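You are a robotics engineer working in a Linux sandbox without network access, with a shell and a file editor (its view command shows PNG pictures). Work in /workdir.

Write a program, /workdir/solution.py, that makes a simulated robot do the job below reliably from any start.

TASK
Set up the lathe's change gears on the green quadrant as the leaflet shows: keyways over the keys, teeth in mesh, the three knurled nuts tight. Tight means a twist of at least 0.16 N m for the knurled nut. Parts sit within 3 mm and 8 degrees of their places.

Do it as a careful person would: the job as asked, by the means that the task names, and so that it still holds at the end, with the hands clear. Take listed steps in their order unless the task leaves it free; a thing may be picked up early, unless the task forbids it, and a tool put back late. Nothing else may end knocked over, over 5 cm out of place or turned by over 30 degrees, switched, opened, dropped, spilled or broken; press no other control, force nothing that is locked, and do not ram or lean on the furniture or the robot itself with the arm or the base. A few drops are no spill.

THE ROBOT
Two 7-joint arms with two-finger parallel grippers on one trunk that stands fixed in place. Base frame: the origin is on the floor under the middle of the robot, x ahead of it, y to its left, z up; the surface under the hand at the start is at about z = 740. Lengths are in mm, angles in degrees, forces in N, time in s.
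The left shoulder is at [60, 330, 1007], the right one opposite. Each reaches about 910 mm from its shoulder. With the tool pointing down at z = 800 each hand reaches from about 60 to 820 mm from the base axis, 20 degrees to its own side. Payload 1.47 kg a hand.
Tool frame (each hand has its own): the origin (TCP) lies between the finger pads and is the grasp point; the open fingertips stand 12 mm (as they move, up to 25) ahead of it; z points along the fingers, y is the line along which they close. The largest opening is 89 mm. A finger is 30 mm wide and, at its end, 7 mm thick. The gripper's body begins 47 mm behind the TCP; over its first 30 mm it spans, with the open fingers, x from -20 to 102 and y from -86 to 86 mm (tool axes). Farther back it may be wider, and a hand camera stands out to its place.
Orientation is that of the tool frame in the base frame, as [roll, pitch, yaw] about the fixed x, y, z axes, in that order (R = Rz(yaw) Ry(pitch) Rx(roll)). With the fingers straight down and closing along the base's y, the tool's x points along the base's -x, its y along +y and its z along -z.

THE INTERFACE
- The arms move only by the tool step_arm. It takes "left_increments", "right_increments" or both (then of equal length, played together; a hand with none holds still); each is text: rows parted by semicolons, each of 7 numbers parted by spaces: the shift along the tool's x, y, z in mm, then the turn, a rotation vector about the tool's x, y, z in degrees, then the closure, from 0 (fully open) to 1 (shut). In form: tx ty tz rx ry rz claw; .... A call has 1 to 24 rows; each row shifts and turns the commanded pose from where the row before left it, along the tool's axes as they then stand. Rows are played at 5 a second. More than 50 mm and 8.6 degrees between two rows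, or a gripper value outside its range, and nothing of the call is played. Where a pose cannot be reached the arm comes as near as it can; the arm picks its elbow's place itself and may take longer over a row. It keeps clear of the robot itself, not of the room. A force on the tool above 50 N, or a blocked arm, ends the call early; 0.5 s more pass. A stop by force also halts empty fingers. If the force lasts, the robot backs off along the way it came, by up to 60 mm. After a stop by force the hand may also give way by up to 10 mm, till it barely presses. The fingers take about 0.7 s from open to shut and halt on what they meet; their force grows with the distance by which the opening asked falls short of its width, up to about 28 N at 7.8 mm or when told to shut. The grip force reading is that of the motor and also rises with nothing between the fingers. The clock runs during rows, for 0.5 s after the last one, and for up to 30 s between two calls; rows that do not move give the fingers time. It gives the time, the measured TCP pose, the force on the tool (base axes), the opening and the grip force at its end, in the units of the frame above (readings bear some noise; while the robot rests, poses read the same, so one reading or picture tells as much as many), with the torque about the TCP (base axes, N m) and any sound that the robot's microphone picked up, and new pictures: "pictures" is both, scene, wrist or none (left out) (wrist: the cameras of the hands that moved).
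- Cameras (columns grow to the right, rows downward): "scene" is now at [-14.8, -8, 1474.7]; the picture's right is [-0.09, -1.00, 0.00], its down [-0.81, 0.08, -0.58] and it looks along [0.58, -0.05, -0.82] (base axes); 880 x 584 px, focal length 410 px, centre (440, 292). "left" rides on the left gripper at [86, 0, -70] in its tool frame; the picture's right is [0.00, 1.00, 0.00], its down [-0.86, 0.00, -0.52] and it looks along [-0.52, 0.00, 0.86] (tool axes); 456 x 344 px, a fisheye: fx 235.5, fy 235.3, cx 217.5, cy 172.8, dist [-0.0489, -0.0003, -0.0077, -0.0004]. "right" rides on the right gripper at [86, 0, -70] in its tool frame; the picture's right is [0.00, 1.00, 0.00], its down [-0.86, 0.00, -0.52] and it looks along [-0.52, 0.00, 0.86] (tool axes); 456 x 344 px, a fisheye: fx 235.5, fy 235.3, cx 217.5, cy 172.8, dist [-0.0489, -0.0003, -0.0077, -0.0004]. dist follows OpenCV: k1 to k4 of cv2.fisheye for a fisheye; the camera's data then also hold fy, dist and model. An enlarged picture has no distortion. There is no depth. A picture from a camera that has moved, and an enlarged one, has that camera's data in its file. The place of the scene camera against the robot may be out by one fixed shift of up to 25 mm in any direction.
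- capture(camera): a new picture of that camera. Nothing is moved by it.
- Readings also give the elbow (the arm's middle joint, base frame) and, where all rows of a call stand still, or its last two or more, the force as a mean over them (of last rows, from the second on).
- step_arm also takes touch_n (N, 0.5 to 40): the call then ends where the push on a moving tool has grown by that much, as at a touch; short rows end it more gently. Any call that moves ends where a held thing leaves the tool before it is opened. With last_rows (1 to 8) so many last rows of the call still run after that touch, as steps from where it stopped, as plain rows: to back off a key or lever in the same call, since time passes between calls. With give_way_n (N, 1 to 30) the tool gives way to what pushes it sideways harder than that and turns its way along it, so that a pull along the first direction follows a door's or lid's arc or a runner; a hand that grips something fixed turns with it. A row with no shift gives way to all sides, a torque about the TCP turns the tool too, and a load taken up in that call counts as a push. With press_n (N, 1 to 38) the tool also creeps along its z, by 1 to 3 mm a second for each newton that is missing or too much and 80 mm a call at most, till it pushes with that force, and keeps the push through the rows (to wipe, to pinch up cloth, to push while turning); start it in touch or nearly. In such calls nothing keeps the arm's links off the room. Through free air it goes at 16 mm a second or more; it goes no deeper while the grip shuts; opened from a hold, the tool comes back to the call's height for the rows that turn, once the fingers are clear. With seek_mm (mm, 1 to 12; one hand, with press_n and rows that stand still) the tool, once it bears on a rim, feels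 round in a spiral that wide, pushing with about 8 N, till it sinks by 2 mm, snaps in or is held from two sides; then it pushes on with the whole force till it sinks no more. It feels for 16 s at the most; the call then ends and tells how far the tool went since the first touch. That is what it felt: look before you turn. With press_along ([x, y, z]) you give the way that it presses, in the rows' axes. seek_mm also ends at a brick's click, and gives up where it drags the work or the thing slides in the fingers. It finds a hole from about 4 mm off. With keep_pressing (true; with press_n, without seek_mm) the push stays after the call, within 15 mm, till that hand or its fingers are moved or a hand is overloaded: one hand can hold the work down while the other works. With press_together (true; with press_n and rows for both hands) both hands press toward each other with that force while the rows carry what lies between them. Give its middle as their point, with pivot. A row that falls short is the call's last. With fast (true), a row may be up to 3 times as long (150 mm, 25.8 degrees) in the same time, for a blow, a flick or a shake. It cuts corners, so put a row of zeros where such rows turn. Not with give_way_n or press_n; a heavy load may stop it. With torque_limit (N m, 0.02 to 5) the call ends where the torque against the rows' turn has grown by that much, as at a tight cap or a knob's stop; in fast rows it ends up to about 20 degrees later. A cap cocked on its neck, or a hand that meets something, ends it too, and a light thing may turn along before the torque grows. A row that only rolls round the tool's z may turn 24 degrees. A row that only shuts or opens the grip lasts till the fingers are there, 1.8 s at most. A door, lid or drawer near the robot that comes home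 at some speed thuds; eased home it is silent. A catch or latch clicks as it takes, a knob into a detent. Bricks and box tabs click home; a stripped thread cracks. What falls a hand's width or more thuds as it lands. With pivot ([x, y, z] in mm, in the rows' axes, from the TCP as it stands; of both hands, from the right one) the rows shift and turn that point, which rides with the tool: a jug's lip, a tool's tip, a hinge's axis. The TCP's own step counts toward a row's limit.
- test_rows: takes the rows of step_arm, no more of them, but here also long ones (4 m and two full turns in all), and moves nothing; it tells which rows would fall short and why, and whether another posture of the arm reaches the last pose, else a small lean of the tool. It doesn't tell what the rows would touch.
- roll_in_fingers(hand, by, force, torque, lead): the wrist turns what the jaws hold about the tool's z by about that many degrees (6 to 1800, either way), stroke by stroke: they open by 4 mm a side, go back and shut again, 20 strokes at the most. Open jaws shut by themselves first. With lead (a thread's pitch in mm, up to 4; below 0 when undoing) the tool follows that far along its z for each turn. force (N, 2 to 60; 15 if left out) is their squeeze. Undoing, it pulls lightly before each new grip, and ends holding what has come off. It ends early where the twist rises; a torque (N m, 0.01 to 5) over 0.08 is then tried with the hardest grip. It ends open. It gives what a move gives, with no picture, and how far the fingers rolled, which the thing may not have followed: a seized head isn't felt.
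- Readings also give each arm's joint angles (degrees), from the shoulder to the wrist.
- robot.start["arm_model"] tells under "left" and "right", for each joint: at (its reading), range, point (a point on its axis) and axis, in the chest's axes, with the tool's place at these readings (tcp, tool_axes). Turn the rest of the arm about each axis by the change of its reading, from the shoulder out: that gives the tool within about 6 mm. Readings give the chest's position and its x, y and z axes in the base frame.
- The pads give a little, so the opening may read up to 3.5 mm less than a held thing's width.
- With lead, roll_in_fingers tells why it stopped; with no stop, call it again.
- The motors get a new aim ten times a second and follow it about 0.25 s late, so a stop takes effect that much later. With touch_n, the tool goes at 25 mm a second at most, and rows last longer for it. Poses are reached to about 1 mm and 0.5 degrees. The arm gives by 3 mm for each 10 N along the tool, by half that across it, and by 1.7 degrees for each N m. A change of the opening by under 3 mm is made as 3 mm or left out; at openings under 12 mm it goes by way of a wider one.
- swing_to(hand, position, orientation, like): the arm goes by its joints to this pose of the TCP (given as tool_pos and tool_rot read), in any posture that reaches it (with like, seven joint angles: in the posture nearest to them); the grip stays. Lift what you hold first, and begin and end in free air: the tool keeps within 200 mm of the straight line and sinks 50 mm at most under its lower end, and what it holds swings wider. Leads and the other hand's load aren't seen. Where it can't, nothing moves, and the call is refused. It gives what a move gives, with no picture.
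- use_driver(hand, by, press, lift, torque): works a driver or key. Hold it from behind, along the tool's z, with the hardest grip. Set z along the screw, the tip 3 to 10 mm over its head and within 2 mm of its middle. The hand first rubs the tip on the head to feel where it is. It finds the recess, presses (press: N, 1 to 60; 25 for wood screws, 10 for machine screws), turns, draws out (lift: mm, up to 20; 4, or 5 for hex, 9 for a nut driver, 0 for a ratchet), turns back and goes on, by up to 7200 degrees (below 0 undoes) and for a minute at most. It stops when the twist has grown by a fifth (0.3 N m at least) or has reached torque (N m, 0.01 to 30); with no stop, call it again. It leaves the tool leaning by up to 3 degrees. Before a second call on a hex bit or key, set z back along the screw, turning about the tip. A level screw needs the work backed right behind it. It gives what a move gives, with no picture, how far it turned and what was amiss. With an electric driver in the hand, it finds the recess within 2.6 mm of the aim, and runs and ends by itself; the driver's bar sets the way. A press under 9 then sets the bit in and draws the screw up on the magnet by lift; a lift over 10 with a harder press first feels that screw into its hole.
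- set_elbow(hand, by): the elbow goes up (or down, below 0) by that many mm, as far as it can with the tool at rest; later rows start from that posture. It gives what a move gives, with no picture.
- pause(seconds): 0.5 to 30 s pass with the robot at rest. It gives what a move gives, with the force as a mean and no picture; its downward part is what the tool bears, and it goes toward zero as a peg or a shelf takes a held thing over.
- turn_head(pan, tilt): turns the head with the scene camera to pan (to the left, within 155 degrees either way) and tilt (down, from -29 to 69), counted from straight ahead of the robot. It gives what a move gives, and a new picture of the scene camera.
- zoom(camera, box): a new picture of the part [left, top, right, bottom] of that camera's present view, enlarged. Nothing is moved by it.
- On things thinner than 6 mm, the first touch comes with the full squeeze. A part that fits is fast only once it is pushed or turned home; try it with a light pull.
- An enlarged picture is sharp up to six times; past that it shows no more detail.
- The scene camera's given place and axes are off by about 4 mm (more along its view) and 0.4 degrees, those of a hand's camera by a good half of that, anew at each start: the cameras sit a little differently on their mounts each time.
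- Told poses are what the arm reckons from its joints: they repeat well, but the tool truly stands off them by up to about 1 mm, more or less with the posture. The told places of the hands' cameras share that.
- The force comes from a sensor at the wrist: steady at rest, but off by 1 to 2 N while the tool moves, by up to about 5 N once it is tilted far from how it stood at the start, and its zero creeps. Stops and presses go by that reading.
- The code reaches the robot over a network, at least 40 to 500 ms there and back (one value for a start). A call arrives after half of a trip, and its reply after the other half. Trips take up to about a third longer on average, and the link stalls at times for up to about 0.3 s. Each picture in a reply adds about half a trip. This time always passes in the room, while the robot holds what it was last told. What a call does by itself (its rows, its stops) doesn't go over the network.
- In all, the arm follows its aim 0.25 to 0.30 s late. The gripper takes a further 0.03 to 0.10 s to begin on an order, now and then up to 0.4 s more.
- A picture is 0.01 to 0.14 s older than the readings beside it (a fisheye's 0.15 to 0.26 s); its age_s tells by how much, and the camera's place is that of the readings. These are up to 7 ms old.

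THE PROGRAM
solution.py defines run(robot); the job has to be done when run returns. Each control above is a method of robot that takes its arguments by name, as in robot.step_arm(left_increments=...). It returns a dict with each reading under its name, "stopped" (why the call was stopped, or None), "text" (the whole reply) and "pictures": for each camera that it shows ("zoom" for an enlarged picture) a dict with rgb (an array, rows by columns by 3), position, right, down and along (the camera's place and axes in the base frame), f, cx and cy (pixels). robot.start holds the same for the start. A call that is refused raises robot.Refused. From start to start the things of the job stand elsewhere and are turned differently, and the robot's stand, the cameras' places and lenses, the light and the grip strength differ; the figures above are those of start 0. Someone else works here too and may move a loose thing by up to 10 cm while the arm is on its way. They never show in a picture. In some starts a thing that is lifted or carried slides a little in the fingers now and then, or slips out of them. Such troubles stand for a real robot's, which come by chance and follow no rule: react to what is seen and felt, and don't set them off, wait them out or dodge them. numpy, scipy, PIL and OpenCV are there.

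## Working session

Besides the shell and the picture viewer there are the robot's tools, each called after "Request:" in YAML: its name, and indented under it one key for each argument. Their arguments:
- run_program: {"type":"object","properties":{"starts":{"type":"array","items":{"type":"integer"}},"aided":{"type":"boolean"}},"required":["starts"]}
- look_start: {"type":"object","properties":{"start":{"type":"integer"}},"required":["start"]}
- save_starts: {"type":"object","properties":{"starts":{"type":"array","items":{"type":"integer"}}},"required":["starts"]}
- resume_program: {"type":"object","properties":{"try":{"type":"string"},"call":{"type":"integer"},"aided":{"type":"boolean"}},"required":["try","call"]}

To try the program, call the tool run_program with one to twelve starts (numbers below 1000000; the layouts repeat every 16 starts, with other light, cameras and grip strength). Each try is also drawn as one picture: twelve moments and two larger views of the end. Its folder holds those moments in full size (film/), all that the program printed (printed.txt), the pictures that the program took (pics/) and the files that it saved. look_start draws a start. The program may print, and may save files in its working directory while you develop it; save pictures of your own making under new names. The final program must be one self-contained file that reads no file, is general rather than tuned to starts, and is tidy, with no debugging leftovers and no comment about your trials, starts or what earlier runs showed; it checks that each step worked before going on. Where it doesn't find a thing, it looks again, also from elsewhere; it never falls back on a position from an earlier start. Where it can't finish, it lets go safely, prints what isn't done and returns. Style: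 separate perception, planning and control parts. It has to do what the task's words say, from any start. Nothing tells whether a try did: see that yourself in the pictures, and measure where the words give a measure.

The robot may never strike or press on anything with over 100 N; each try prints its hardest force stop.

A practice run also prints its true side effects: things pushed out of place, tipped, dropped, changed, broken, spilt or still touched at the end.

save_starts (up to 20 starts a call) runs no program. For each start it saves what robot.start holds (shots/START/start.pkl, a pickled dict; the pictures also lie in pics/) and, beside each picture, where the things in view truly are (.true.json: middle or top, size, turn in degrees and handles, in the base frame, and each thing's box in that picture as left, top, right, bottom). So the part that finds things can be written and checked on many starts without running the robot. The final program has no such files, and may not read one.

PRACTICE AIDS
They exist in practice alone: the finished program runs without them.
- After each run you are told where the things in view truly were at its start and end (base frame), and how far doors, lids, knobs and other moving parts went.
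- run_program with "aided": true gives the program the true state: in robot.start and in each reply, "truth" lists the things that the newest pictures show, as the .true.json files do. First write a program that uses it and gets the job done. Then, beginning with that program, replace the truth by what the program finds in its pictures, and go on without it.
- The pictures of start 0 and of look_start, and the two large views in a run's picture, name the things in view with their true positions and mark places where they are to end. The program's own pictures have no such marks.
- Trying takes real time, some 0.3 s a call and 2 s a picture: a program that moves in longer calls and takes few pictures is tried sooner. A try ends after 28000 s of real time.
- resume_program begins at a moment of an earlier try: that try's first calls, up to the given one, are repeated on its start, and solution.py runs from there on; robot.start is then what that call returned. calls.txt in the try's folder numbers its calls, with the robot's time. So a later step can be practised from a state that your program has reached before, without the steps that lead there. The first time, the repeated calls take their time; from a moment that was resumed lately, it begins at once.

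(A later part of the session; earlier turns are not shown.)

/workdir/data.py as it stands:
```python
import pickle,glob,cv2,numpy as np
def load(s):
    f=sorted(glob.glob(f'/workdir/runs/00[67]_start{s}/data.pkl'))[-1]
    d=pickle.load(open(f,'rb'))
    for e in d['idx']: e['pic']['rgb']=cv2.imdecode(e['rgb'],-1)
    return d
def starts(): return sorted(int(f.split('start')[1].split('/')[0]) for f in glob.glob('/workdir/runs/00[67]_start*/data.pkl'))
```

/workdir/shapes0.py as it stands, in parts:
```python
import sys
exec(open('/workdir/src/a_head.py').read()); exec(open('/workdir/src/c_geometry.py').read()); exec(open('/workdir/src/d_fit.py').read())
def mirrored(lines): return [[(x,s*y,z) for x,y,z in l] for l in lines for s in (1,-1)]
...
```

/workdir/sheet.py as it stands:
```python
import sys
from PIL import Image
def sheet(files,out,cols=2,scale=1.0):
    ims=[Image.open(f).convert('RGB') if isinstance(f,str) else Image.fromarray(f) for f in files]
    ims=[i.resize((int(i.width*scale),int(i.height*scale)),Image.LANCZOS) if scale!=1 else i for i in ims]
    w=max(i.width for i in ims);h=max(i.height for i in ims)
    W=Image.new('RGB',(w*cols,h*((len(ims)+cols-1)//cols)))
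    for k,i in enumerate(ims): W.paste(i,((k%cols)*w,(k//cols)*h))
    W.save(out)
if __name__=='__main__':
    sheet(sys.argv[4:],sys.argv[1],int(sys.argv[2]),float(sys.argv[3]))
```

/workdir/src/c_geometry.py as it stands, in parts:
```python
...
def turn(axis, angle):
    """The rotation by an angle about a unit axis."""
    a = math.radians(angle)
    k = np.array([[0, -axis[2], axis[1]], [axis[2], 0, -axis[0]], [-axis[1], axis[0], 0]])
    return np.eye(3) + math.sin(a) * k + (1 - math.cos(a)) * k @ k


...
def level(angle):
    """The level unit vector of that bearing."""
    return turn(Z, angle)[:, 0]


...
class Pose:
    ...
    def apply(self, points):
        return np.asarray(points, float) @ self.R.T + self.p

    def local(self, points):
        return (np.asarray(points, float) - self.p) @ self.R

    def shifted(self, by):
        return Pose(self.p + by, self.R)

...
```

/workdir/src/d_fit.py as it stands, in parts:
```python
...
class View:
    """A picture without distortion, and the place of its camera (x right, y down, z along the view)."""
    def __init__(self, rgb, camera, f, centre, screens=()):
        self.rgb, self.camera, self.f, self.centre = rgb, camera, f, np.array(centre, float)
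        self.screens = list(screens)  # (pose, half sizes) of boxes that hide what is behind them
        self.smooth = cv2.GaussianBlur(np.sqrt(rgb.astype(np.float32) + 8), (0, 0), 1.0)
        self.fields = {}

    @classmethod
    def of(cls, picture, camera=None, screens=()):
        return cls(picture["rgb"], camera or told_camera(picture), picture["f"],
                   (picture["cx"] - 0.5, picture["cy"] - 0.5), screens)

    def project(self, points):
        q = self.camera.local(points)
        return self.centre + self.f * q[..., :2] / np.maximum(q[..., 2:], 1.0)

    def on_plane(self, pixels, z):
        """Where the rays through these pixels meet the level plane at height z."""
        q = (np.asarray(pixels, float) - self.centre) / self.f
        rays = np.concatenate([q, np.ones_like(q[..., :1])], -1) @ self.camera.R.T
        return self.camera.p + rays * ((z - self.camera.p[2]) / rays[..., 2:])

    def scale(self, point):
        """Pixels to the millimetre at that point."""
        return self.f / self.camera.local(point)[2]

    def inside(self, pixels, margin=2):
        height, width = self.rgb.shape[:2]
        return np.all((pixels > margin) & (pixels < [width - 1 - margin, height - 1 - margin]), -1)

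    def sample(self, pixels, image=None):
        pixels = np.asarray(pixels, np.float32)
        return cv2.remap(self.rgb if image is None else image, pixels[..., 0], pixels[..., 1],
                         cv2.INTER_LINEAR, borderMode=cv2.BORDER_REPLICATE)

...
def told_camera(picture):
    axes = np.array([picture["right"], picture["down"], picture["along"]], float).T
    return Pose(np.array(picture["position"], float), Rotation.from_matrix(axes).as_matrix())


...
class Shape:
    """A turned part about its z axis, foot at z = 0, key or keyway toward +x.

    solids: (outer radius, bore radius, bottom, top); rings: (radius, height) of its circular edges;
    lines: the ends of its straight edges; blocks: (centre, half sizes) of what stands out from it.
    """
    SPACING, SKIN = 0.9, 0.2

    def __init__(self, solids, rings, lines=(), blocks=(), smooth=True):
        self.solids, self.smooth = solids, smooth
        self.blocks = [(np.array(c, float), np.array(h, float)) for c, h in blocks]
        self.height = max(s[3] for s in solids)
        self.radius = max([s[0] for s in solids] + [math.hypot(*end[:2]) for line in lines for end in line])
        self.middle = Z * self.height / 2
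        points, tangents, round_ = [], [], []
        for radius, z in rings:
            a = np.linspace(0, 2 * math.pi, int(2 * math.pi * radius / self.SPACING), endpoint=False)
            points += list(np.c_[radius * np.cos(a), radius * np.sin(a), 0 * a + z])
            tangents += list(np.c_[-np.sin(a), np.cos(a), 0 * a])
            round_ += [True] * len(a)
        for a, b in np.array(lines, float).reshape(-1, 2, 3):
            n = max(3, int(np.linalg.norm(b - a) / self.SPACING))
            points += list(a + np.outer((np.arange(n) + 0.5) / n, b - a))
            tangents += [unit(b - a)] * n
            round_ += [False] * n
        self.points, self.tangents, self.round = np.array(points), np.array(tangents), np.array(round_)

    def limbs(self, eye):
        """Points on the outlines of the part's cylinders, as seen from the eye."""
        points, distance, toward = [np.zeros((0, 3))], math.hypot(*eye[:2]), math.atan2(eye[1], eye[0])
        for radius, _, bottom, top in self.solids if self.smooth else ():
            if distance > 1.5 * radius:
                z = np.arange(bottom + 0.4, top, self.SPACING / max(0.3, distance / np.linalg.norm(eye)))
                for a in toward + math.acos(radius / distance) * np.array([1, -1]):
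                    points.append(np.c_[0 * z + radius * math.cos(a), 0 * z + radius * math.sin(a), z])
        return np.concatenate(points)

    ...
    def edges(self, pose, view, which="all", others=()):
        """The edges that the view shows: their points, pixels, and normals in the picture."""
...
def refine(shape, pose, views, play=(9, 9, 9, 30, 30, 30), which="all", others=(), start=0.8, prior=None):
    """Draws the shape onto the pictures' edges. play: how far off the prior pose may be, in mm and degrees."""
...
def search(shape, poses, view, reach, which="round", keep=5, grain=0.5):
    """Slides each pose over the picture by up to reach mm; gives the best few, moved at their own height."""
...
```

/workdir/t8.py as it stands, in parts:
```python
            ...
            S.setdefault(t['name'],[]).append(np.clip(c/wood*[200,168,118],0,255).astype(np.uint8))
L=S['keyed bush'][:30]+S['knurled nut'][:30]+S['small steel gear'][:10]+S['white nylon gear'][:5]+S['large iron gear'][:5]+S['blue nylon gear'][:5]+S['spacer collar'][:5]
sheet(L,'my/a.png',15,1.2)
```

View /workdir/my/a.png

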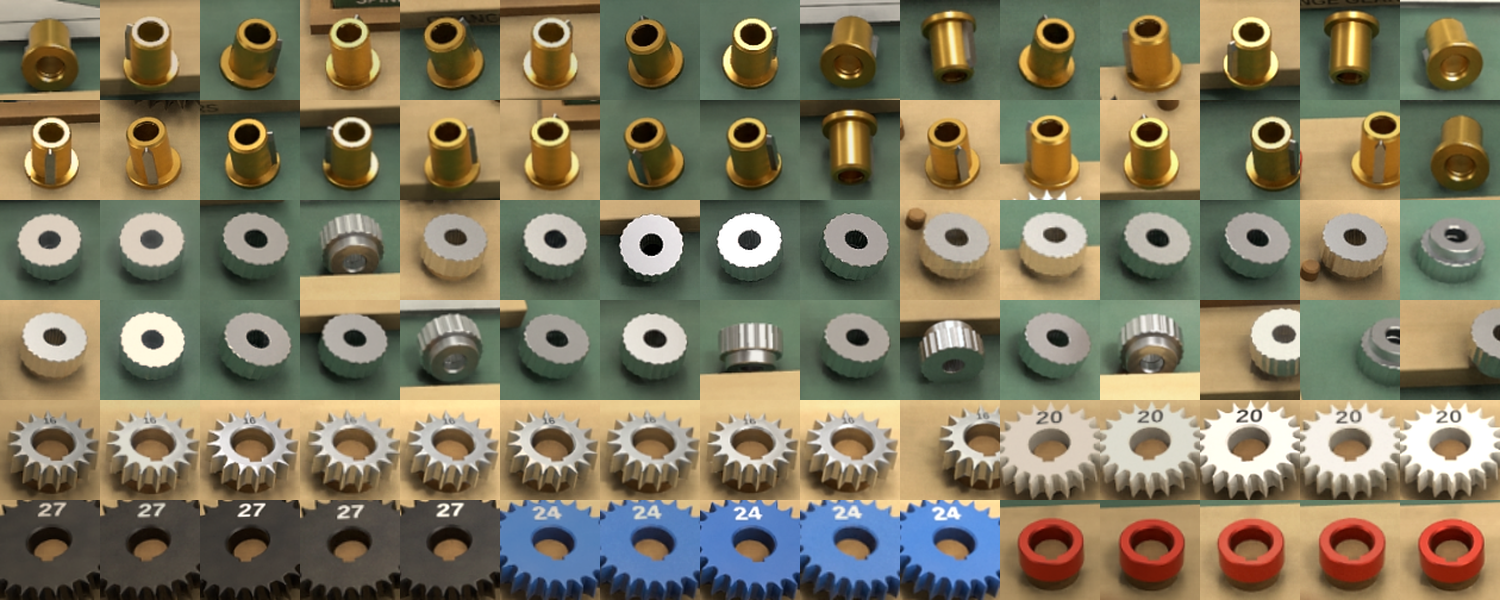

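```bash
cd /workdir; cat > src/a_head.py <<'E'
"""Sets up the lathe's change gears on the quadrant, as the leaflet shows.

The file has five parts: measures, geometry, perception, planning and control.
Lengths are in mm, angles in degrees, forces in N; places are in the robot's base frame.
"""
import itertools
import math
from dataclasses import dataclass, field
from functools import cached_property

import cv2
import numpy as np
from scipy import ndimage, optimize
from scipy.spatial.transform import Rotation

E
cat > src/b_measures.py <<'E'
# ======================================================================================================
# Measures of the kit and of the robot
# ======================================================================================================

TABLE, BOARD_TOP, PEG_SEAT, QUADRANT_TOP, STUD_TOP = 740.0, 754.0, 761.0, 768.0, 800.0

# The board's own frame: the origin in the middle of its top, x to the front, y toward the FEED end.
BOARD_HALF = (100.0, 255.0)
QUADRANT_MIDDLE, QUADRANT_HALF, FRAME_HALF = (25.0, 0.0), (24.0, 85.0), (34.0, 95.0)
STUD_SPOTS = ((25.0, -43.2), (25.0, 0.0), (25.0, 44.3))
WASHER_SPOT = (25.0, -74.0)
GEAR_PEGS = ((-40, -205), (-45, -115), (-62, -35), (-62, 35), (-45, 125), (-40, 205))
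SMALL_PEGS = ((55, -225), (55, -173), (55, -121), (55, 122), (55, 176), (55, 230))
LEAFLET_SLOPE, LEAFLET_HEIGHT = 2.1, 270.0
WOOD_COLOUR, TABLE_COLOUR = (200, 168, 118), (98, 121, 100)

DRAWN_KEYS = (0.0, 0.0, 7.5)  # how far the leaflet turns each key from the front, so that the teeth mesh
THREAD_PITCH, TIGHT_TORQUE, TIGHTENING_TORQUE = 1.25, 0.16, 0.24

FULL_OPENING, FINGER_HALF_WIDTH = 88.8, 15.0


def fingertip(opening):
    """How far the fingertips stand ahead of the tool's origin."""
    return float(np.interp(opening, [0, 18, 31, 44, 62, FULL_OPENING], [24.0, 24.9, 24.7, 23.5, 20.5, 12.2]))

E
python - <<'E'
import re
s=open('/workdir/src/d_fit.py').read()
s=s.replace('''        self.smooth = cv2.GaussianBlur(np.sqrt(rgb.astype(np.float32) + 8), (0, 0), 1.0)
        self.fields = {}
''','''        self.fields = {}
''')
s=s.replace('''    def project(self, points):''','''    @cached_property
    def smooth(self):
        return cv2.GaussianBlur(np.sqrt(self.rgb.astype(np.float32) + 8), (0, 0), 1.0)

    def around(self, point, radius):
        """The part of the picture that shows a ball of that radius."""
        half, size = radius * self.scale(point), np.array(self.rgb.shape[1::-1])
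        left, top = np.clip(self.project(point) - half, 0, size - 8).astype(int)
        crop = self.rgb[top:top + int(2 * half) + 8, left:left + int(2 * half) + 8]
        return View(crop, self.camera, self.f, self.centre - [left, top], self.screens)

    def project(self, points):''')
s=s.replace('''    """A turned part about its z axis, foot at z = 0, key or keyway toward +x.
''','''    """A part turned about its z axis, foot at z = 0, key or keyway toward +x.
''')
s=s.replace('''    def __init__(self, solids, rings, lines=(), blocks=(), smooth=True):
        self.solids, self.smooth = solids, smooth
''','''    def __init__(self, solids, rings, lines=(), blocks=(), smooth=True):
        self.solids, self.smooth = solids, smooth
''')
s=s.replace('''        self.height = max(s[3] for s in solids)
''','''        self.height = max([s[3] for s in solids], default=0.0)
''')
s=s.replace('''    def limbs(self, eye):''','''    def depth(self, rot):
        """How far the part, so turned, reaches below its middle."""
        sine = math.hypot(*rot[:2, 2])
        return max(s[0] * sine - (z - self.height / 2) * rot[2, 2] for s in self.solids for z in s[2:])

    def centred(self, middle, rot):
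        return Pose(middle - rot @ self.middle, rot)

    def limbs(self, eye):''')
open('/workdir/src/d_fit.py','w').write(s)
E
cat > src/e_shapes.py <<'E'


# ======================================================================================================
# Perception: the kit's parts
# ======================================================================================================

def mirrored(lines):
    return [[(x, side * y, z) for x, y, z in line] for line in lines for side in (1, -1)]


def keyed_ring(solids, rings=(), teeth=()):
    bore = [(9.0, 10), (8.15, 9.15), (9.0, 0), (8.15, 0.85)]
    keyway = mirrored([[(x, y, z), (10.5, 2.3, z)] for x, y in ((8.6, 2.3), (10.5, 0)) for z in (0, 10)])
    return Shape(solids, bore + list(rings), keyway + list(teeth), smooth=not teeth)


def gear_shape(n):
    """A gear of module 2; one tooth stands a quarter turn on from the keyway."""
    tooth = np.array(mirrored([[(n - 2.3, 1.25, 0), (n + 2, 0.05, 0.5)], [(n - 2.3, 1.25, 10), (n + 2, 0.05, 9.5)]]))
    teeth = [line for k in range(n) for line in tooth @ turn(Z, 90 + 360 * k / n).T]
    return keyed_ring([(n + 0.5, 8.15, 1.2, 8.8), (n - 2.8, 9.0, 0, 10)], teeth=teeth)


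def board_shape():
    (x, y), thickness = BOARD_HALF, BOARD_TOP - TABLE
    corners = [(x, y), (-x, y), (-x, -y), (x, -y), (x, y)]
    lines = [[(*a, z), (*b, z)] for a, b in zip(corners, corners[1:]) for z in (0, -thickness)]
    return Shape([], [], lines, [((0, 0, -thickness / 2), (x, y, thickness / 2))])


BOARD_SHAPE = board_shape()
STUD_SHAPE = Shape([(5, 0, 0, 22.5), (4, 0, 23.2, 31.1), (2.9, 0, 31.9, 32)], [(2.9, 32), (5, 22.5), (4, 23.3)])
BUSH_SHAPE = Shape(
    [(11, 5.15, 0, 3), (8, 5.15, 3, 22.6), (7.25, 5.15, 22.6, 24)],
    [(11, 0), (11, 3), (8, 3), (8, 22.6), (7.25, 24), (5.15, 24), (6.15, 0)],
    mirrored([[(10.2, 2, 3), (10.2, 2, 19.9)], [(7.75, 2, 3), (7.75, 2, 19.9)], [(10.2, 2, 19.9), (10.2, 0.35, 23)],
              [(7.75, 2, 19.9), (10.2, 2, 19.9)], [(8, 0.35, 23), (10.2, 0.35, 23)]]),
    [((8.9, 0, 11.4), (1.3, 2, 8.5))])
NUT_SHAPE = Shape([(9.6, 4.5, 0, 5), (12.45, 4.5, 5, 15)],
                  [(12.45, 15), (4.5, 15), (12.45, 5), (9.6, 5), (9.6, 0), (4.9, 0)])
COLLAR_SHAPE = keyed_ring([(12.5, 9.0, 0, 10), (12, 8.15, 0.85, 9.15)], [(12.5, 10), (12.5, 0)])


@dataclass(eq=False)
class Kind:
    name: str
    shape: Shape
    colour: tuple  # the ranges of red over green, of blue over green, and of green
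    width: float   # across the surface that the pads take
    band: tuple    # the heights between which that surface runs
    rests: tuple   # the tilts at which it can lie on a table
    teeth: int = 0

    @property
    def is_ring(self):
        """Gears and collars: they have a keyway, and are the same either way up."""
        return self.band == RING_BAND

    def coloured(self, rgb):
        red, green, blue = np.moveaxis(rgb + 1.0, -1, 0)
        tests = [(low < v) & (v < high) for v, (low, high) in zip((red / green, blue / green, green), self.colour)]
        return np.all(tests, 0)


def gear(name, teeth, colour):
    return Kind(name, gear_shape(teeth), colour, 2 * teeth + 4, RING_BAND, (0,), teeth)


RING_BAND = (0.5, 9.5)
STEEL = ((0.9, 1.14), (0.82, 1.15), (70, 999))
BUSH = Kind("keyed bush", BUSH_SHAPE, ((0.95, 1.6), (0, 0.47), (35, 999)), 16.0, (3, 22.6), (0, 99, 180))
NUT = Kind("knurled nut", NUT_SHAPE, STEEL, 24.8, (5, 15), (0, 58, 90, 180))
COLLAR = Kind("collar", COLLAR_SHAPE, ((2.2, 999), (0, 9), (0, 999)), 25.0, RING_BAND, (0, 90))
STEEL_GEAR = gear("16-tooth steel gear", 16, STEEL)
IRON_GEAR = gear("27-tooth iron gear", 27, ((0.85, 1.3), (0.72, 1.3), (0, 95)))
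WHITE_GEAR = gear("20-tooth white gear", 20, ((0.9, 1.14), (0.82, 1.15), (130, 999)))
BLUE_GEAR = gear("24-tooth blue gear", 24, ((0, 0.9), (1.3, 9), (0, 999)))

# The leaflet's steps: the part, its stud (from the SPINDLE end), and the height of its foot there.
STEPS = [(BUSH, 0, 768), (BUSH, 1, 768), (BUSH, 2, 768),
         (STEEL_GEAR, 0, 771), (COLLAR, 2, 771),
         (IRON_GEAR, 1, 771),
         (COLLAR, 0, 781), (WHITE_GEAR, 1, 781),
         (BLUE_GEAR, 2, 781),
         (NUT, 0, 792), (NUT, 1, 792), (NUT, 2, 792)]


@dataclass(eq=False)
class Part:
    kind: Kind
    pose: Pose
    score: float = 1.0

    @property
    def middle(self):
        return self.pose.apply(self.kind.shape.middle)
E
cat > src/f_bench.py <<'E'


# ======================================================================================================
# Perception: the bench
# ======================================================================================================

MAP_CORNER, MAP_SIZE = np.array([120, -680]), (900, 1280)  # maps have a cell a millimetre, rows along x
MAP_CELLS = np.stack(np.indices(MAP_SIZE, np.float32), -1) + MAP_CORNER.astype(np.float32)


def cell(points):
    index = np.rint(np.asarray(points)[..., :2] - MAP_CORNER).astype(int)
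    return np.clip(index[..., 0], 0, MAP_SIZE[0] - 1), np.clip(index[..., 1], 0, MAP_SIZE[1] - 1)


def rim(radius, z=0.0, around=(0, 0)):
    a = np.linspace(0, 2 * math.pi, 20, endpoint=False)
    return np.c_[around[0] + radius * np.cos(a), around[1] + radius * np.sin(a), 0 * a + z]


def rectangle(half, z=0.0, around=(0, 0)):
    return np.array([(around[0] + i * half[0], around[1] + j * half[1], z) for i in (-1, 1) for j in (-1, 1)])


def raise_to(heights, points):
    """Raises the map under these points' hull to the highest of them."""
    outline = np.c_[cell(points)[::-1]].astype(np.int32)
    left, top, width, height = cv2.boundingRect(outline)
    patch = cv2.fillConvexPoly(np.zeros((height, width), np.float32), cv2.convexHull(outline - np.int32([left, top])),
                               float(points[:, 2].max()))
    window = heights[top:top + height, left:left + width]
    np.maximum(window, patch, out=window)


def orthophoto(view, z):
    """The picture laid onto the map at height z, and which cells it shows."""
    pixels = view.project(np.dstack([MAP_CELLS, np.full(MAP_SIZE, z)]))
    return view.sample(pixels).astype(np.float32), view.inside(pixels)


def greenish(rgb):
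    return (rgb[..., 1] > 1.06 * rgb[..., 0]) & (rgb[..., 1] > 0.97 * rgb[..., 2]) & (rgb[..., 1] > 30)


def opened(mask, size):
    return cv2.morphologyEx(mask.astype(np.uint8), cv2.MORPH_OPEN, np.ones((size, size), np.uint8))


def closed(mask, size):
    return cv2.morphologyEx(mask.astype(np.uint8), cv2.MORPH_CLOSE, np.ones((size, size), np.uint8))


def patches(mask, least, most=math.inf):
    """The mask's connected patches with an area in that range, largest first."""
    count, labels, stats, _ = cv2.connectedComponentsWithStats(mask.astype(np.uint8))
    areas = stats[:, cv2.CC_STAT_AREA]
    return [labels == k for k in sorted(range(1, count), key=lambda k: -areas[k]) if least < areas[k] < most]


def fit_board(view, guess):
    """The board's pose as that camera has it; its height shows the camera's error."""
    for start in (7, 3, 1):
        fit = refine(BOARD_SHAPE, guess, [view], (30, 30, 30, 0.2, 0.2, 5), start=start)
        guess = fit.pose
    return fit


def find_board(view):
    """Finds the board by the green quadrant on it; None if the picture doesn't show it."""
    rgb, shown = orthophoto(view, QUADRANT_TOP - 5)
    fits = []
    for patch in patches(opened(closed(greenish(rgb) & shown, 3), 7), 4000, 16000):
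        middle, sides, angle = cv2.minAreaRect(np.argwhere(patch).astype(np.float32))
        if 140 < max(sides) < 200:
            across = angle + (90 if sides[0] > sides[1] else 0)
            for heading in (across, across + 180):
                origin = np.r_[middle + MAP_CORNER, BOARD_TOP] - QUADRANT_MIDDLE[0] * level(heading)
                fits.append(fit_board(view, Pose(origin, turn(Z, heading))))
    best = max(fits, key=lambda fit: fit.quality, default=None)
    return best.pose if best and best.quality > 0.3 else None


class Bench:
    """What stands where on the table."""

    def __init__(self, board):
        self.board = board
        self.studs = [board @ Pose(np.r_[spot, QUADRANT_TOP - BOARD_TOP]) for spot in STUD_SPOTS]
        self.stacks = [[], [], []]
        self.loose = []
        self.table = np.ones(MAP_SIZE, bool)
        self.clutter = np.zeros(MAP_SIZE, np.float32)

    def shift(self, by):
        self.board = self.board.shifted(by)
        self.studs = [stud.shifted(by) for stud in self.studs]

    def floor(self, point):
        """The height of the surface that a part at this place stands on."""
        spot = self.board.local(point)[:2]
        if np.linalg.norm(spot - np.array(GEAR_PEGS), axis=1).min() < 8:
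            return PEG_SEAT
        if np.all(abs(spot - QUADRANT_MIDDLE) < QUADRANT_HALF):
            return QUADRANT_TOP
        return BOARD_TOP if np.all(abs(spot) < BOARD_HALF) else TABLE

    def heights(self, without=None):
        """A map of the top of everything but one loose part."""
        heights = TABLE + self.clutter
        fixed = [rectangle(BOARD_HALF), rectangle(FRAME_HALF, 8, QUADRANT_MIDDLE),
                 rectangle(QUADRANT_HALF, QUADRANT_TOP - BOARD_TOP, QUADRANT_MIDDLE), rim(10, 19, WASHER_SPOT)]
        fixed += [rim(r, z, peg) for peg in GEAR_PEGS for r, z in ((10, PEG_SEAT - BOARD_TOP), (7, 11))]
        for points in fixed + [rim(4.5, 8, peg) for peg in SMALL_PEGS]:
            raise_to(heights, self.board.apply(points))
        for stud in self.studs:
            raise_to(heights, stud.apply(rim(5, STUD_SHAPE.height)))
        for part in self.loose + sum(self.stacks, []):
            if part is not without:
                for radius, _, bottom, top in part.kind.shape.solids:
                    radius = part.kind.shape.radius if part.kind.teeth else radius
                    raise_to(heights, part.pose.apply(np.r_[rim(radius, bottom), rim(radius, top)]))
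        return heights

    def balanced(self, view, z):
        """The orthophoto, with the light's colour taken out, and the cells that it shows."""
        rgb, shown = orthophoto(view, z)
        on_board = np.all(abs(self.board.local(np.dstack([MAP_CELLS, np.zeros(MAP_SIZE)]))[..., :2]) < BOARD_HALF, -1)
        wood = on_board & shown
        known, colour = (wood, WOOD_COLOUR) if wood.sum() > 15000 else (shown & greenish(rgb), TABLE_COLOUR)
        return rgb * (colour / np.median(rgb[known], 0) if known.any() else 1), shown

    def map_table(self, view):
        """Notes the table's outline, the leaflet and whatever else stands about."""
        rgb, shown = self.balanced(view, TABLE)
        green = opened(greenish(rgb) & shown, 9)
        outline = cv2.convexHull(np.argwhere(sum(patches(green, 15000)))[:, ::-1].astype(np.int32))
        self.table = cv2.fillConvexPoly(np.zeros(MAP_SIZE, np.uint8), outline, 1) > 0
        spots = self.board.local(np.dstack([MAP_CELLS, np.zeros(MAP_SIZE)]))
        other = self.table & (green == 0) & np.any(abs(spots[..., :2]) > np.add(BOARD_HALF, 22), -1)
        self.clutter = leaflet_heights(WHITE_GEAR.coloured(rgb) & (spots[..., 0] < -BOARD_HALF[0]), spots)
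        for patch in patches(opened(other & (ndimage.maximum_filter(self.clutter, 15) == 0), 31), 6000):
            inward = cv2.distanceTransform(patch.astype(np.uint8), cv2.DIST_L2, 3)
            self.clutter = np.maximum(self.clutter, patch * np.minimum(10 + 1.3 * inward, 135))


def leaflet_heights(white, spots):
    """The leaflet as a ramp that rises from the near edge of the white patch behind the board."""
    for patch in patches(opened(closed(white, 5), 5), 8000)[:1]:
        back, side = -spots[patch][:, 0], np.rint(spots[patch][:, 1] / 5) * 5
        columns = np.unique(side)
        edge = np.array([back[side == column].min() for column in columns])
        near = edge < np.median(edge) + 30
        line = optimize.least_squares(lambda c: c[0] + c[1] * columns[near] - edge[near], [np.median(edge), 0],
                                      loss="cauchy").x
        behind = -spots[..., 0] - line[0] - line[1] * spots[..., 1]
        within = (spots[..., 1] > columns[near].min() - 15) & (spots[..., 1] < columns[near].max() + 15)
        return (within * np.clip(LEAFLET_SLOPE * (behind + 2), 0, LEAFLET_HEIGHT)).astype(np.float32)
    return np.zeros(MAP_SIZE, np.float32)


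def part_turns(kind, tilts, step):
    """The ways that a part can be turned at those tilts; a gear's teeth count, a key or keyway doesn't."""
    phases = np.arange(3) * 120 / kind.teeth if kind.teeth else [0]
    counts = [max(1, round(360 * math.sin(math.radians(tilt)) / step)) for tilt in tilts]
    return [turn(Z, 360 * k / n) @ turn(Y, tilt) @ turn(Z, phase)
            for tilt, n in zip(tilts, counts) for k in range(n) for phase in phases]


def edges_of(kind):
    """Which edges tell where a part is before the place of its key is known."""
    return "all" if kind.teeth else "round"


def sight_part(kind, view, pixel, bench):
    """The best fit of a resting part near that pixel of a distant picture."""
    shape = kind.shape
    levels = [z for z in (PEG_SEAT, BOARD_TOP, TABLE) if bench.floor(view.on_plane(pixel, z + shape.height / 2)) == z]
    floor = levels[0] if levels else TABLE
    poses = [shape.centred(view.on_plane(pixel, floor + shape.depth(rot)), rot) for rot in part_turns(kind, kind.rests, 24)]
    near = view.around(poses[0].apply(shape.middle), shape.radius + 30)
    fits = [refine(shape, pose, [near], (4, 4, 0.1, 4, 4, 6), edges_of(kind))
            for pose in search(shape, poses, near, 6 + 0.3 * shape.radius, edges_of(kind), 3)]
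    return max(fits, key=lambda fit: fit.evidence, default=None)


def colour_share(kind, rgb, pose, view):
    """How much of the part's place in the balanced orthophoto has the part's colour."""
    middle = view.on_plane(view.project(pose.apply(kind.shape.middle)), BOARD_TOP)
    inner = 11 if kind.teeth else 3
    points = np.concatenate([rim(r, 0, middle) for r in np.linspace(inner, kind.width / 2 - 2, 4)])
    return kind.coloured(rgb[cell(points)]).mean()


def find_parts(view, bench, kinds):
    """The loose parts of those kinds that a picture of the bench shows, the surest first."""
    rgb, shown = bench.balanced(view, BOARD_TOP)
    searched = (shown & bench.table & (bench.clutter < 30)).astype(np.float32)
    taken = [bench.board.apply(np.r_[WASHER_SPOT, 16])] + [stud.p + 26 * Z for stud in bench.studs]
    taken += [part.middle for part in sum(bench.stacks, [])]
    for point in taken:
        cv2.circle(searched, [int(v) for v in cell(view.on_plane(view.project(point), BOARD_TOP))[::-1]], 13, 0, -1)
    found = []
    for kind in kinds:
        share = cv2.GaussianBlur(kind.coloured(rgb) * searched, (0, 0), 0.55 * kind.shape.radius)
        peaks = np.argwhere((share == ndimage.maximum_filter(share, 21)) & (share > 0.12))
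        for peak in sorted(peaks, key=lambda p: -share[tuple(p)])[:14]:
            fit = sight_part(kind, view, view.project(np.r_[peak + MAP_CORNER, BOARD_TOP]), bench)
            if fit:
                score = fit.quality * min(1.0, 0.3 + 1.4 * colour_share(kind, rgb, fit.pose, view))
                found.append(Part(kind, fit.pose, score))
    parts = []
    for part in sorted(found, key=lambda p: -p.score):
        apart = [np.linalg.norm((part.middle - p.middle)[:2]) > 0.7 * (part.kind.shape.radius + p.kind.shape.radius)
                 for p in parts]
        if all(apart) and part.score > LEAST_SCORE:
            parts.append(part)
    return parts


LEAST_SCORE = 0.12
E
cat > lib.py <<'E'
import glob,pickle,sys,time
for f in sorted(glob.glob('/workdir/src/*.py')): exec(compile(open(f).read(),f,'exec'))
np.set_printoptions(precision=2,suppress=True,linewidth=200)
KIND={'keyed bush':BUSH,'knurled nut':NUT,'small steel gear':STEEL_GEAR,'large iron gear':IRON_GEAR,'white nylon gear':WHITE_GEAR,'blue nylon gear':BLUE_GEAR,'spacer collar':COLLAR}
def draw(shape,pose,view,im=None,k=2,col=(255,0,255)):
    if im is None: im=cv2.resize(view.rgb,None,fx=k,fy=k,interpolation=cv2.INTER_CUBIC)
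    for u in shape.edges(pose,view)[1]: cv2.circle(im,tuple(np.rint((u+.5)*k-.5).astype(int)),1,col,-1)
    return im
def save(name,im): cv2.imwrite(name+'.png',im[...,::-1])
def mosaic(d,k=4.5):
    sc=[e for e in d['idx'] if e['tag']=='scene'][0]['pic']; T=[e['pic'] for e in d['idx'] if e['tag']=='tile']
    f=sc['f']*k; c=np.array([sc['cx'],sc['cy']])*k; size=(int(880*k),int(584*k)); out=cv2.resize(sc['rgb'],size,interpolation=cv2.INTER_CUBIC); base=out.copy()
    for t in T:
        s=f/t['f']; M=np.array([[s,0,c[0]-.5-s*(t['cx']-.5)],[0,s,c[1]-.5-s*(t['cy']-.5)]])
        g=cv2.warpAffine(base,M,(880,584),flags=cv2.WARP_INVERSE_MAP).mean((0,1))/t['rgb'].mean((0,1))
        cv2.warpAffine(np.clip(t['rgb']*g,0,255).astype(np.uint8),M,size,out,cv2.INTER_LINEAR,cv2.BORDER_TRANSPARENT)
    return View(out,told_camera(sc),f,c-.5),View.of(sc)
E
cat > t9.py <<'E'
exec(open('lib.py').read())
from data import *
from sheet import sheet
ims=[]
for s in starts():
    d=load(s); v,w=mosaic(d); q=np.array([t for t in d['truth'] if t['name']=='gear quadrant'][0]['centre']); t0=time.time()
    b=find_board(w); f=fit_board(v,b); true=np.array([q[0]+25,q[1],754]); v.camera=v.camera.shifted(true-f.pose.p); B=Bench(Pose(true,turn(Z,f.pose.heading)))
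    B.map_table(v); t1=time.time(); B.loose=find_parts(v,B,list(KIND.values())); out=[];bad=[]
    T=[t for t in d['truth'] if t['name'] in KIND]
    for p in B.loose:
        m=[t for t in T if KIND[t['name']] is p.kind and np.linalg.norm(p.middle-t['centre'])<20]
        if m: T.remove(m[0]); out.append('%s %.2f e%.0f%s'%(p.kind.name[:2],p.score,np.linalg.norm(p.middle-m[0]['centre']),'' if abs(p.pose.tilt-m[0]['tilt'])<15 else ' TILT%.0f/%d'%(p.pose.tilt,m[0]['tilt'])))
        else: bad.append('%s %.2f %s'%(p.kind.name[:2],p.score,B.board.local(p.middle)[:2].round()))
    print(s,(b.p-f.pose.p).round(),'q %.2f t %.1f %.1f'%(f.quality,t1-t0,time.time()-t1),'|'.join(out),'\n    FALSE',bad,'MISSED',[(t['name'],t['centre']) for t in T])
    ims.append((cv2.applyColorMap(np.clip((B.heights()-740)*2.4+10*B.table,0,255).astype(np.uint8),cv2.COLORMAP_TURBO))[::-1,::-1,::-1])
sheet(ims[:6],'my/a.png',3,0.4)
E
python t9.py
```

```text
18 [ 0.  0. -0.] q 0.84 t 1.2 3.2 kn 0.73 e1|kn 0.69 e1|ke 0.66 e1|kn 0.64 e2|co 0.62 e1|co 0.61 e1|ke 0.59 e18|ke 0.57 e1|16 0.46 e1|20 0.39 e1|27 0.39 e1|24 0.38 e2 
    FALSE ['kn 0.35 [-307.  219.]', 'kn 0.28 [-158.  -90.]', 'kn 0.22 [-140.  159.]', 'ke 0.20 [ 35. 332.]', 'kn 0.20 [-140.  -34.]', 'kn 0.19 [-139.  118.]', 'ke 0.19 [ 44. 479.]', 'ke 0.18 [109. 350.]', 'ke 0.18 [ 88. 321.]', '16 0.17 [-136.  -86.]', 'kn 0.17 [-144. -158.]', '20 0.16 [-137.   -8.]', 'ke 0.15 [109. 381.]', '20 0.14 [-136. -187.]'] MISSED []
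19 [-0. -0.  1.] q 0.79 t 0.9 3.7 kn 0.67 e1|kn 0.66 e0|ke 0.65 e2|co 0.61 e1|ke 0.60 e1|ke 0.59 e1|co 0.59 e10|kn 0.51 e1|16 0.45 e1|20 0.42 e1|27 0.39 e1|24 0.39 e1 
    FALSE ['kn 0.35 [-175.   59.]', 'kn 0.31 [-171.  -59.]', 'kn 0.25 [-167. -196.]', 'ke 0.23 [ 35. 332.]', 'ke 0.22 [ 37. 484.]', 'ke 0.21 [67. 27.]', '20 0.20 [-153.   90.]', 'kn 0.19 [-164.   18.]', 'kn 0.18 [-150. -142.]', 'kn 0.18 [-153.  -31.]', '16 0.17 [-156.  167.]', 'ke 0.17 [109. 381.]', '16 0.16 [-149.  -58.]', 'ke 0.16 [109. 350.]', '16 0.16 [-145. -178.]', 'ke 0.16 [ 88. 321.]', '20 0.15 [-154.  130.]', 'kn 0.14 [-178.  164.]', 'ke 0.14 [ -4. 327.]'] MISSED []
23 [ 1. -0. -0.] q 0.76 t 0.9 3.5 ke 0.72 e2|kn 0.71 e1|kn 0.66 e3|ke 0.66 e1|kn 0.61 e1|co 0.60 e1|co 0.60 e1|ke 0.60 e2|20 0.47 e2|16 0.47 e0|24 0.41 e1|27 0.40 e2 
    FALSE ['kn 0.42 [-296.  213.]', 'kn 0.38 [-172.  -93.]', 'ke 0.31 [ 89. 321.]', 'kn 0.26 [-170.  176.]', 'ke 0.18 [ 38. 482.]', 'kn 0.18 [-163. -195.]', '16 0.18 [-149.  160.]', 'kn 0.17 [ 374. -426.]', '16 0.17 [-149.  -83.]', 'kn 0.17 [-152.   78.]', 'ke 0.17 [ 30. 333.]', 'kn 0.16 [-152.  -21.]', '16 0.16 [-149.  -48.]', 'ke 0.15 [106. 402.]', 'ke 0.15 [110. 349.]', 'kn 0.14 [368. 363.]'] MISSED []
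24 [-1.  0.  1.] q 0.81 t 0.8 3.2 co 0.62 e1|ke 0.61 e1|co 0.61 e1|ke 0.55 e0|16 0.43 e1|20 0.42 e1|27 0.38 e0|ke 0.37 e1|24 0.37 e2 
    FALSE ['kn 0.73 [-107.   95.]', 'kn 0.31 [-186.  -63.]', 'kn 0.22 [-198.  187.]', 'ke 0.22 [108. 351.]', 'kn 0.21 [-173.   49.]', 'kn 0.19 [-171. -179.]', 'kn 0.19 [-161. -157.]', 'kn 0.19 [-169.  -23.]', 'kn 0.18 [-189.  -14.]', 'kn 0.18 [-179.  138.]', '16 0.18 [-169.   27.]', 'ke 0.17 [109. 380.]', 'ke 0.16 [ -5. 327.]', '20 0.15 [-173.   84.]', 'ke 0.15 [ 87. 319.]', 'ke 0.14 [ 61. 329.]', '16 0.13 [ 66. 191.]', '16 0.13 [123. 262.]'] MISSED [('knurled nut', [540.0, -306.0, 761.0]), ('knurled nut', [706.0, -211.0, 761.0]), ('knurled nut', [485.0, -375.0, 747.0])]
25 [0. 0. 0.] q 0.78 t 0.9 3.7 kn 0.61 e1|ke 0.58 e18|kn 0.57 e1|ke 0.56 e1|co 0.55 e1|co 0.55 e1|kn 0.50 e1|20 0.43 e1|16 0.43 e1|ke 0.41 e1|27 0.39 e1|24 0.37 e0 
    FALSE ['kn 0.26 [-194.   43.]', 'ke 0.20 [104. 380.]', 'kn 0.19 [-201. -208.]', 'kn 0.18 [-181.  174.]', '16 0.18 [-165.  160.]', '16 0.17 [-172.   42.]', '16 0.17 [-168.   97.]', 'kn 0.17 [-206.  -70.]', '27 0.16 [-280.  286.]', 'kn 0.16 [-199.  -22.]', 'ke 0.15 [ 44. 329.]', '16 0.15 [-178.  -71.]', '16 0.15 [-174.  -10.]', '16 0.15 [-185. -170.]', 'kn 0.13 [-190.  109.]', 'kn 0.13 [-291.  235.]', 'ke 0.13 [109. 350.]'] MISSED []
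26 [0. 0. 0.] q 0.74 t 0.9 3.6 kn 0.68 e1|ke 0.65 e2|ke 0.64 e1|ke 0.63 e2|co 0.59 e1|co 0.59 e0|20 0.46 e1|27 0.41 e2|24 0.40 e1 
    FALSE ['kn 0.61 [-166.  181.]', 'kn 0.33 [-179.  -79.]', 'kn 0.30 [-185.   72.]', 'ke 0.21 [ 89. 321.]', '20 0.21 [-46. 125.]', 'kn 0.18 [374. 344.]', 'ke 0.17 [ 34. 333.]', '16 0.17 [-164.  129.]', 'ke 0.17 [109. 351.]', 'kn 0.17 [-166. -176.]', 'kn 0.17 [ 377. -473.]', '16 0.16 [-162.   70.]', '16 0.16 [-157.  -64.]', 'kn 0.16 [-162.  -24.]', 'kn 0.16 [-181.  -15.]', 'kn 0.16 [-158. -150.]', 'ke 0.16 [ 39. 483.]', 'ke 0.16 [ -3. 326.]', 'kn 0.15 [-164.   29.]', 'ke 0.15 [109. 381.]'] MISSED [('small steel gear', [610.0, -195.0, 766.0]), ('knurled nut', [549.0, -189.0, 761.0]), ('knurled nut', [453.0, -349.0, 747.0])]
28 [-1. -0.  1.] q 0.85 t 0.8 3.8 kn 0.66 e1|ke 0.61 e1|kn 0.61 e1|ke 0.59 e1|co 0.57 e1|co 0.56 e1|ke 0.51 e19|16 0.43 e1|20 0.41 e1|27 0.38 e1|24 0.37 e1 
    FALSE ['kn 0.31 [-280.  224.]', 'kn 0.30 [-176.  -71.]', '16 0.21 [-152.   83.]', 'kn 0.20 [-157. -149.]', 'ke 0.20 [ 36. 485.]', 'ke 0.20 [108. 351.]', 'kn 0.19 [-169.  179.]', '16 0.18 [-151.  167.]', '16 0.17 [-151.  129.]', '16 0.17 [-152.   21.]', '16 0.17 [-153.  -84.]', 'ke 0.17 [ 87. 319.]', '27 0.16 [-257.  304.]', 'kn 0.16 [-175.  -21.]', 'kn 0.16 [-178. -205.]', '16 0.16 [-154. -198.]', 'ke 0.15 [109. 381.]', 'ke 0.15 [ 32. 333.]', 'kn 0.13 [-179.  137.]', 'ke 0.12 [  8. 327.]'] MISSED [('knurled nut', [787.0, -158.0, 752.0])]
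29 [0. 0. 0.] q 0.88 t 0.8 3.3 kn 0.67 e3|ke 0.66 e1|kn 0.63 e4|ke 0.61 e1|co 0.59 e1|co 0.55 e11|16 0.45 e2|20 0.45 e1|kn 0.42 e2|24 0.38 e3|27 0.38 e1|ke 0.34 e1 
    FALSE ['kn 0.36 [-191.   59.]', 'kn 0.30 [-182.  -62.]', 'ke 0.26 [ 87. 322.]', 'ke 0.20 [ 35. 484.]', 'ke 0.19 [111. 346.]', 'ke 0.19 [ 31. 334.]', 'kn 0.18 [-186.  -12.]', 'kn 0.18 [-164. -167.]', 'kn 0.17 [-163.  -42.]', 'kn 0.17 [-175.  120.]', '16 0.17 [-174.  159.]', 'ke 0.15 [108. 382.]', '16 0.15 [-167.   59.]', '16 0.15 [-162.   -6.]', 'kn 0.14 [-202.  153.]', 'ke 0.13 [  7. 328.]'] MISSED []
30 [-0.  0.  0.] q 0.79 t 0.9 3.5 ke 0.59 e2|ke 0.57 e3|ke 0.56 e2|co 0.55 e1|co 0.54 e1|kn 0.54 e3|16 0.43 e1|kn 0.42 e1|20 0.41 e2|27 0.39 e3|24 0.38 e2 
    FALSE ['kn 0.19 [-178.   24.]', '16 0.17 [-162.  -29.]', 'kn 0.17 [-195.   86.]', '16 0.17 [-172.  169.]', 'kn 0.17 [-169. -167.]', 'ke 0.17 [109. 349.]', 'kn 0.16 [-173.  111.]', 'kn 0.15 [-173.  131.]', '20 0.15 [-164.    0.]', 'ke 0.14 [ 95. 399.]'] MISSED [('knurled nut', [501.0, -129.0, 752.0])]
31 [-0.  0.  0.] q 0.80 t 0.8 3.6 kn 0.68 e1|kn 0.63 e1|ke 0.63 e2|ke 0.61 e1|ke 0.60 e1|co 0.56 e1|kn 0.55 e1|co 0.55 e1|16 0.46 e1|20 0.44 e1|27 0.40 e2|24 0.39 e1 
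    FALSE ['kn 0.34 [-180.   60.]', 'ke 0.30 [ 89. 321.]', 'kn 0.28 [-185.  -93.]', 'ke 0.21 [ 33. 333.]', 'kn 0.20 [-179. -189.]', '16 0.17 [-154.  115.]', '16 0.16 [-156.   57.]', 'kn 0.16 [-183.  -25.]', 'ke 0.16 [ -4. 327.]', '16 0.16 [-153.  155.]', '16 0.16 [-161.  -79.]', '16 0.15 [-158.   30.]', '16 0.15 [-159.  -17.]', 'ke 0.15 [110. 349.]', 'kn 0.14 [-176.  147.]', '20 0.14 [-161.  -50.]', 'ke 0.13 [110. 396.]', 'ke 0.13 [ 37. 483.]', 'kn 0.12 [-183.  101.]'] MISSED []
```

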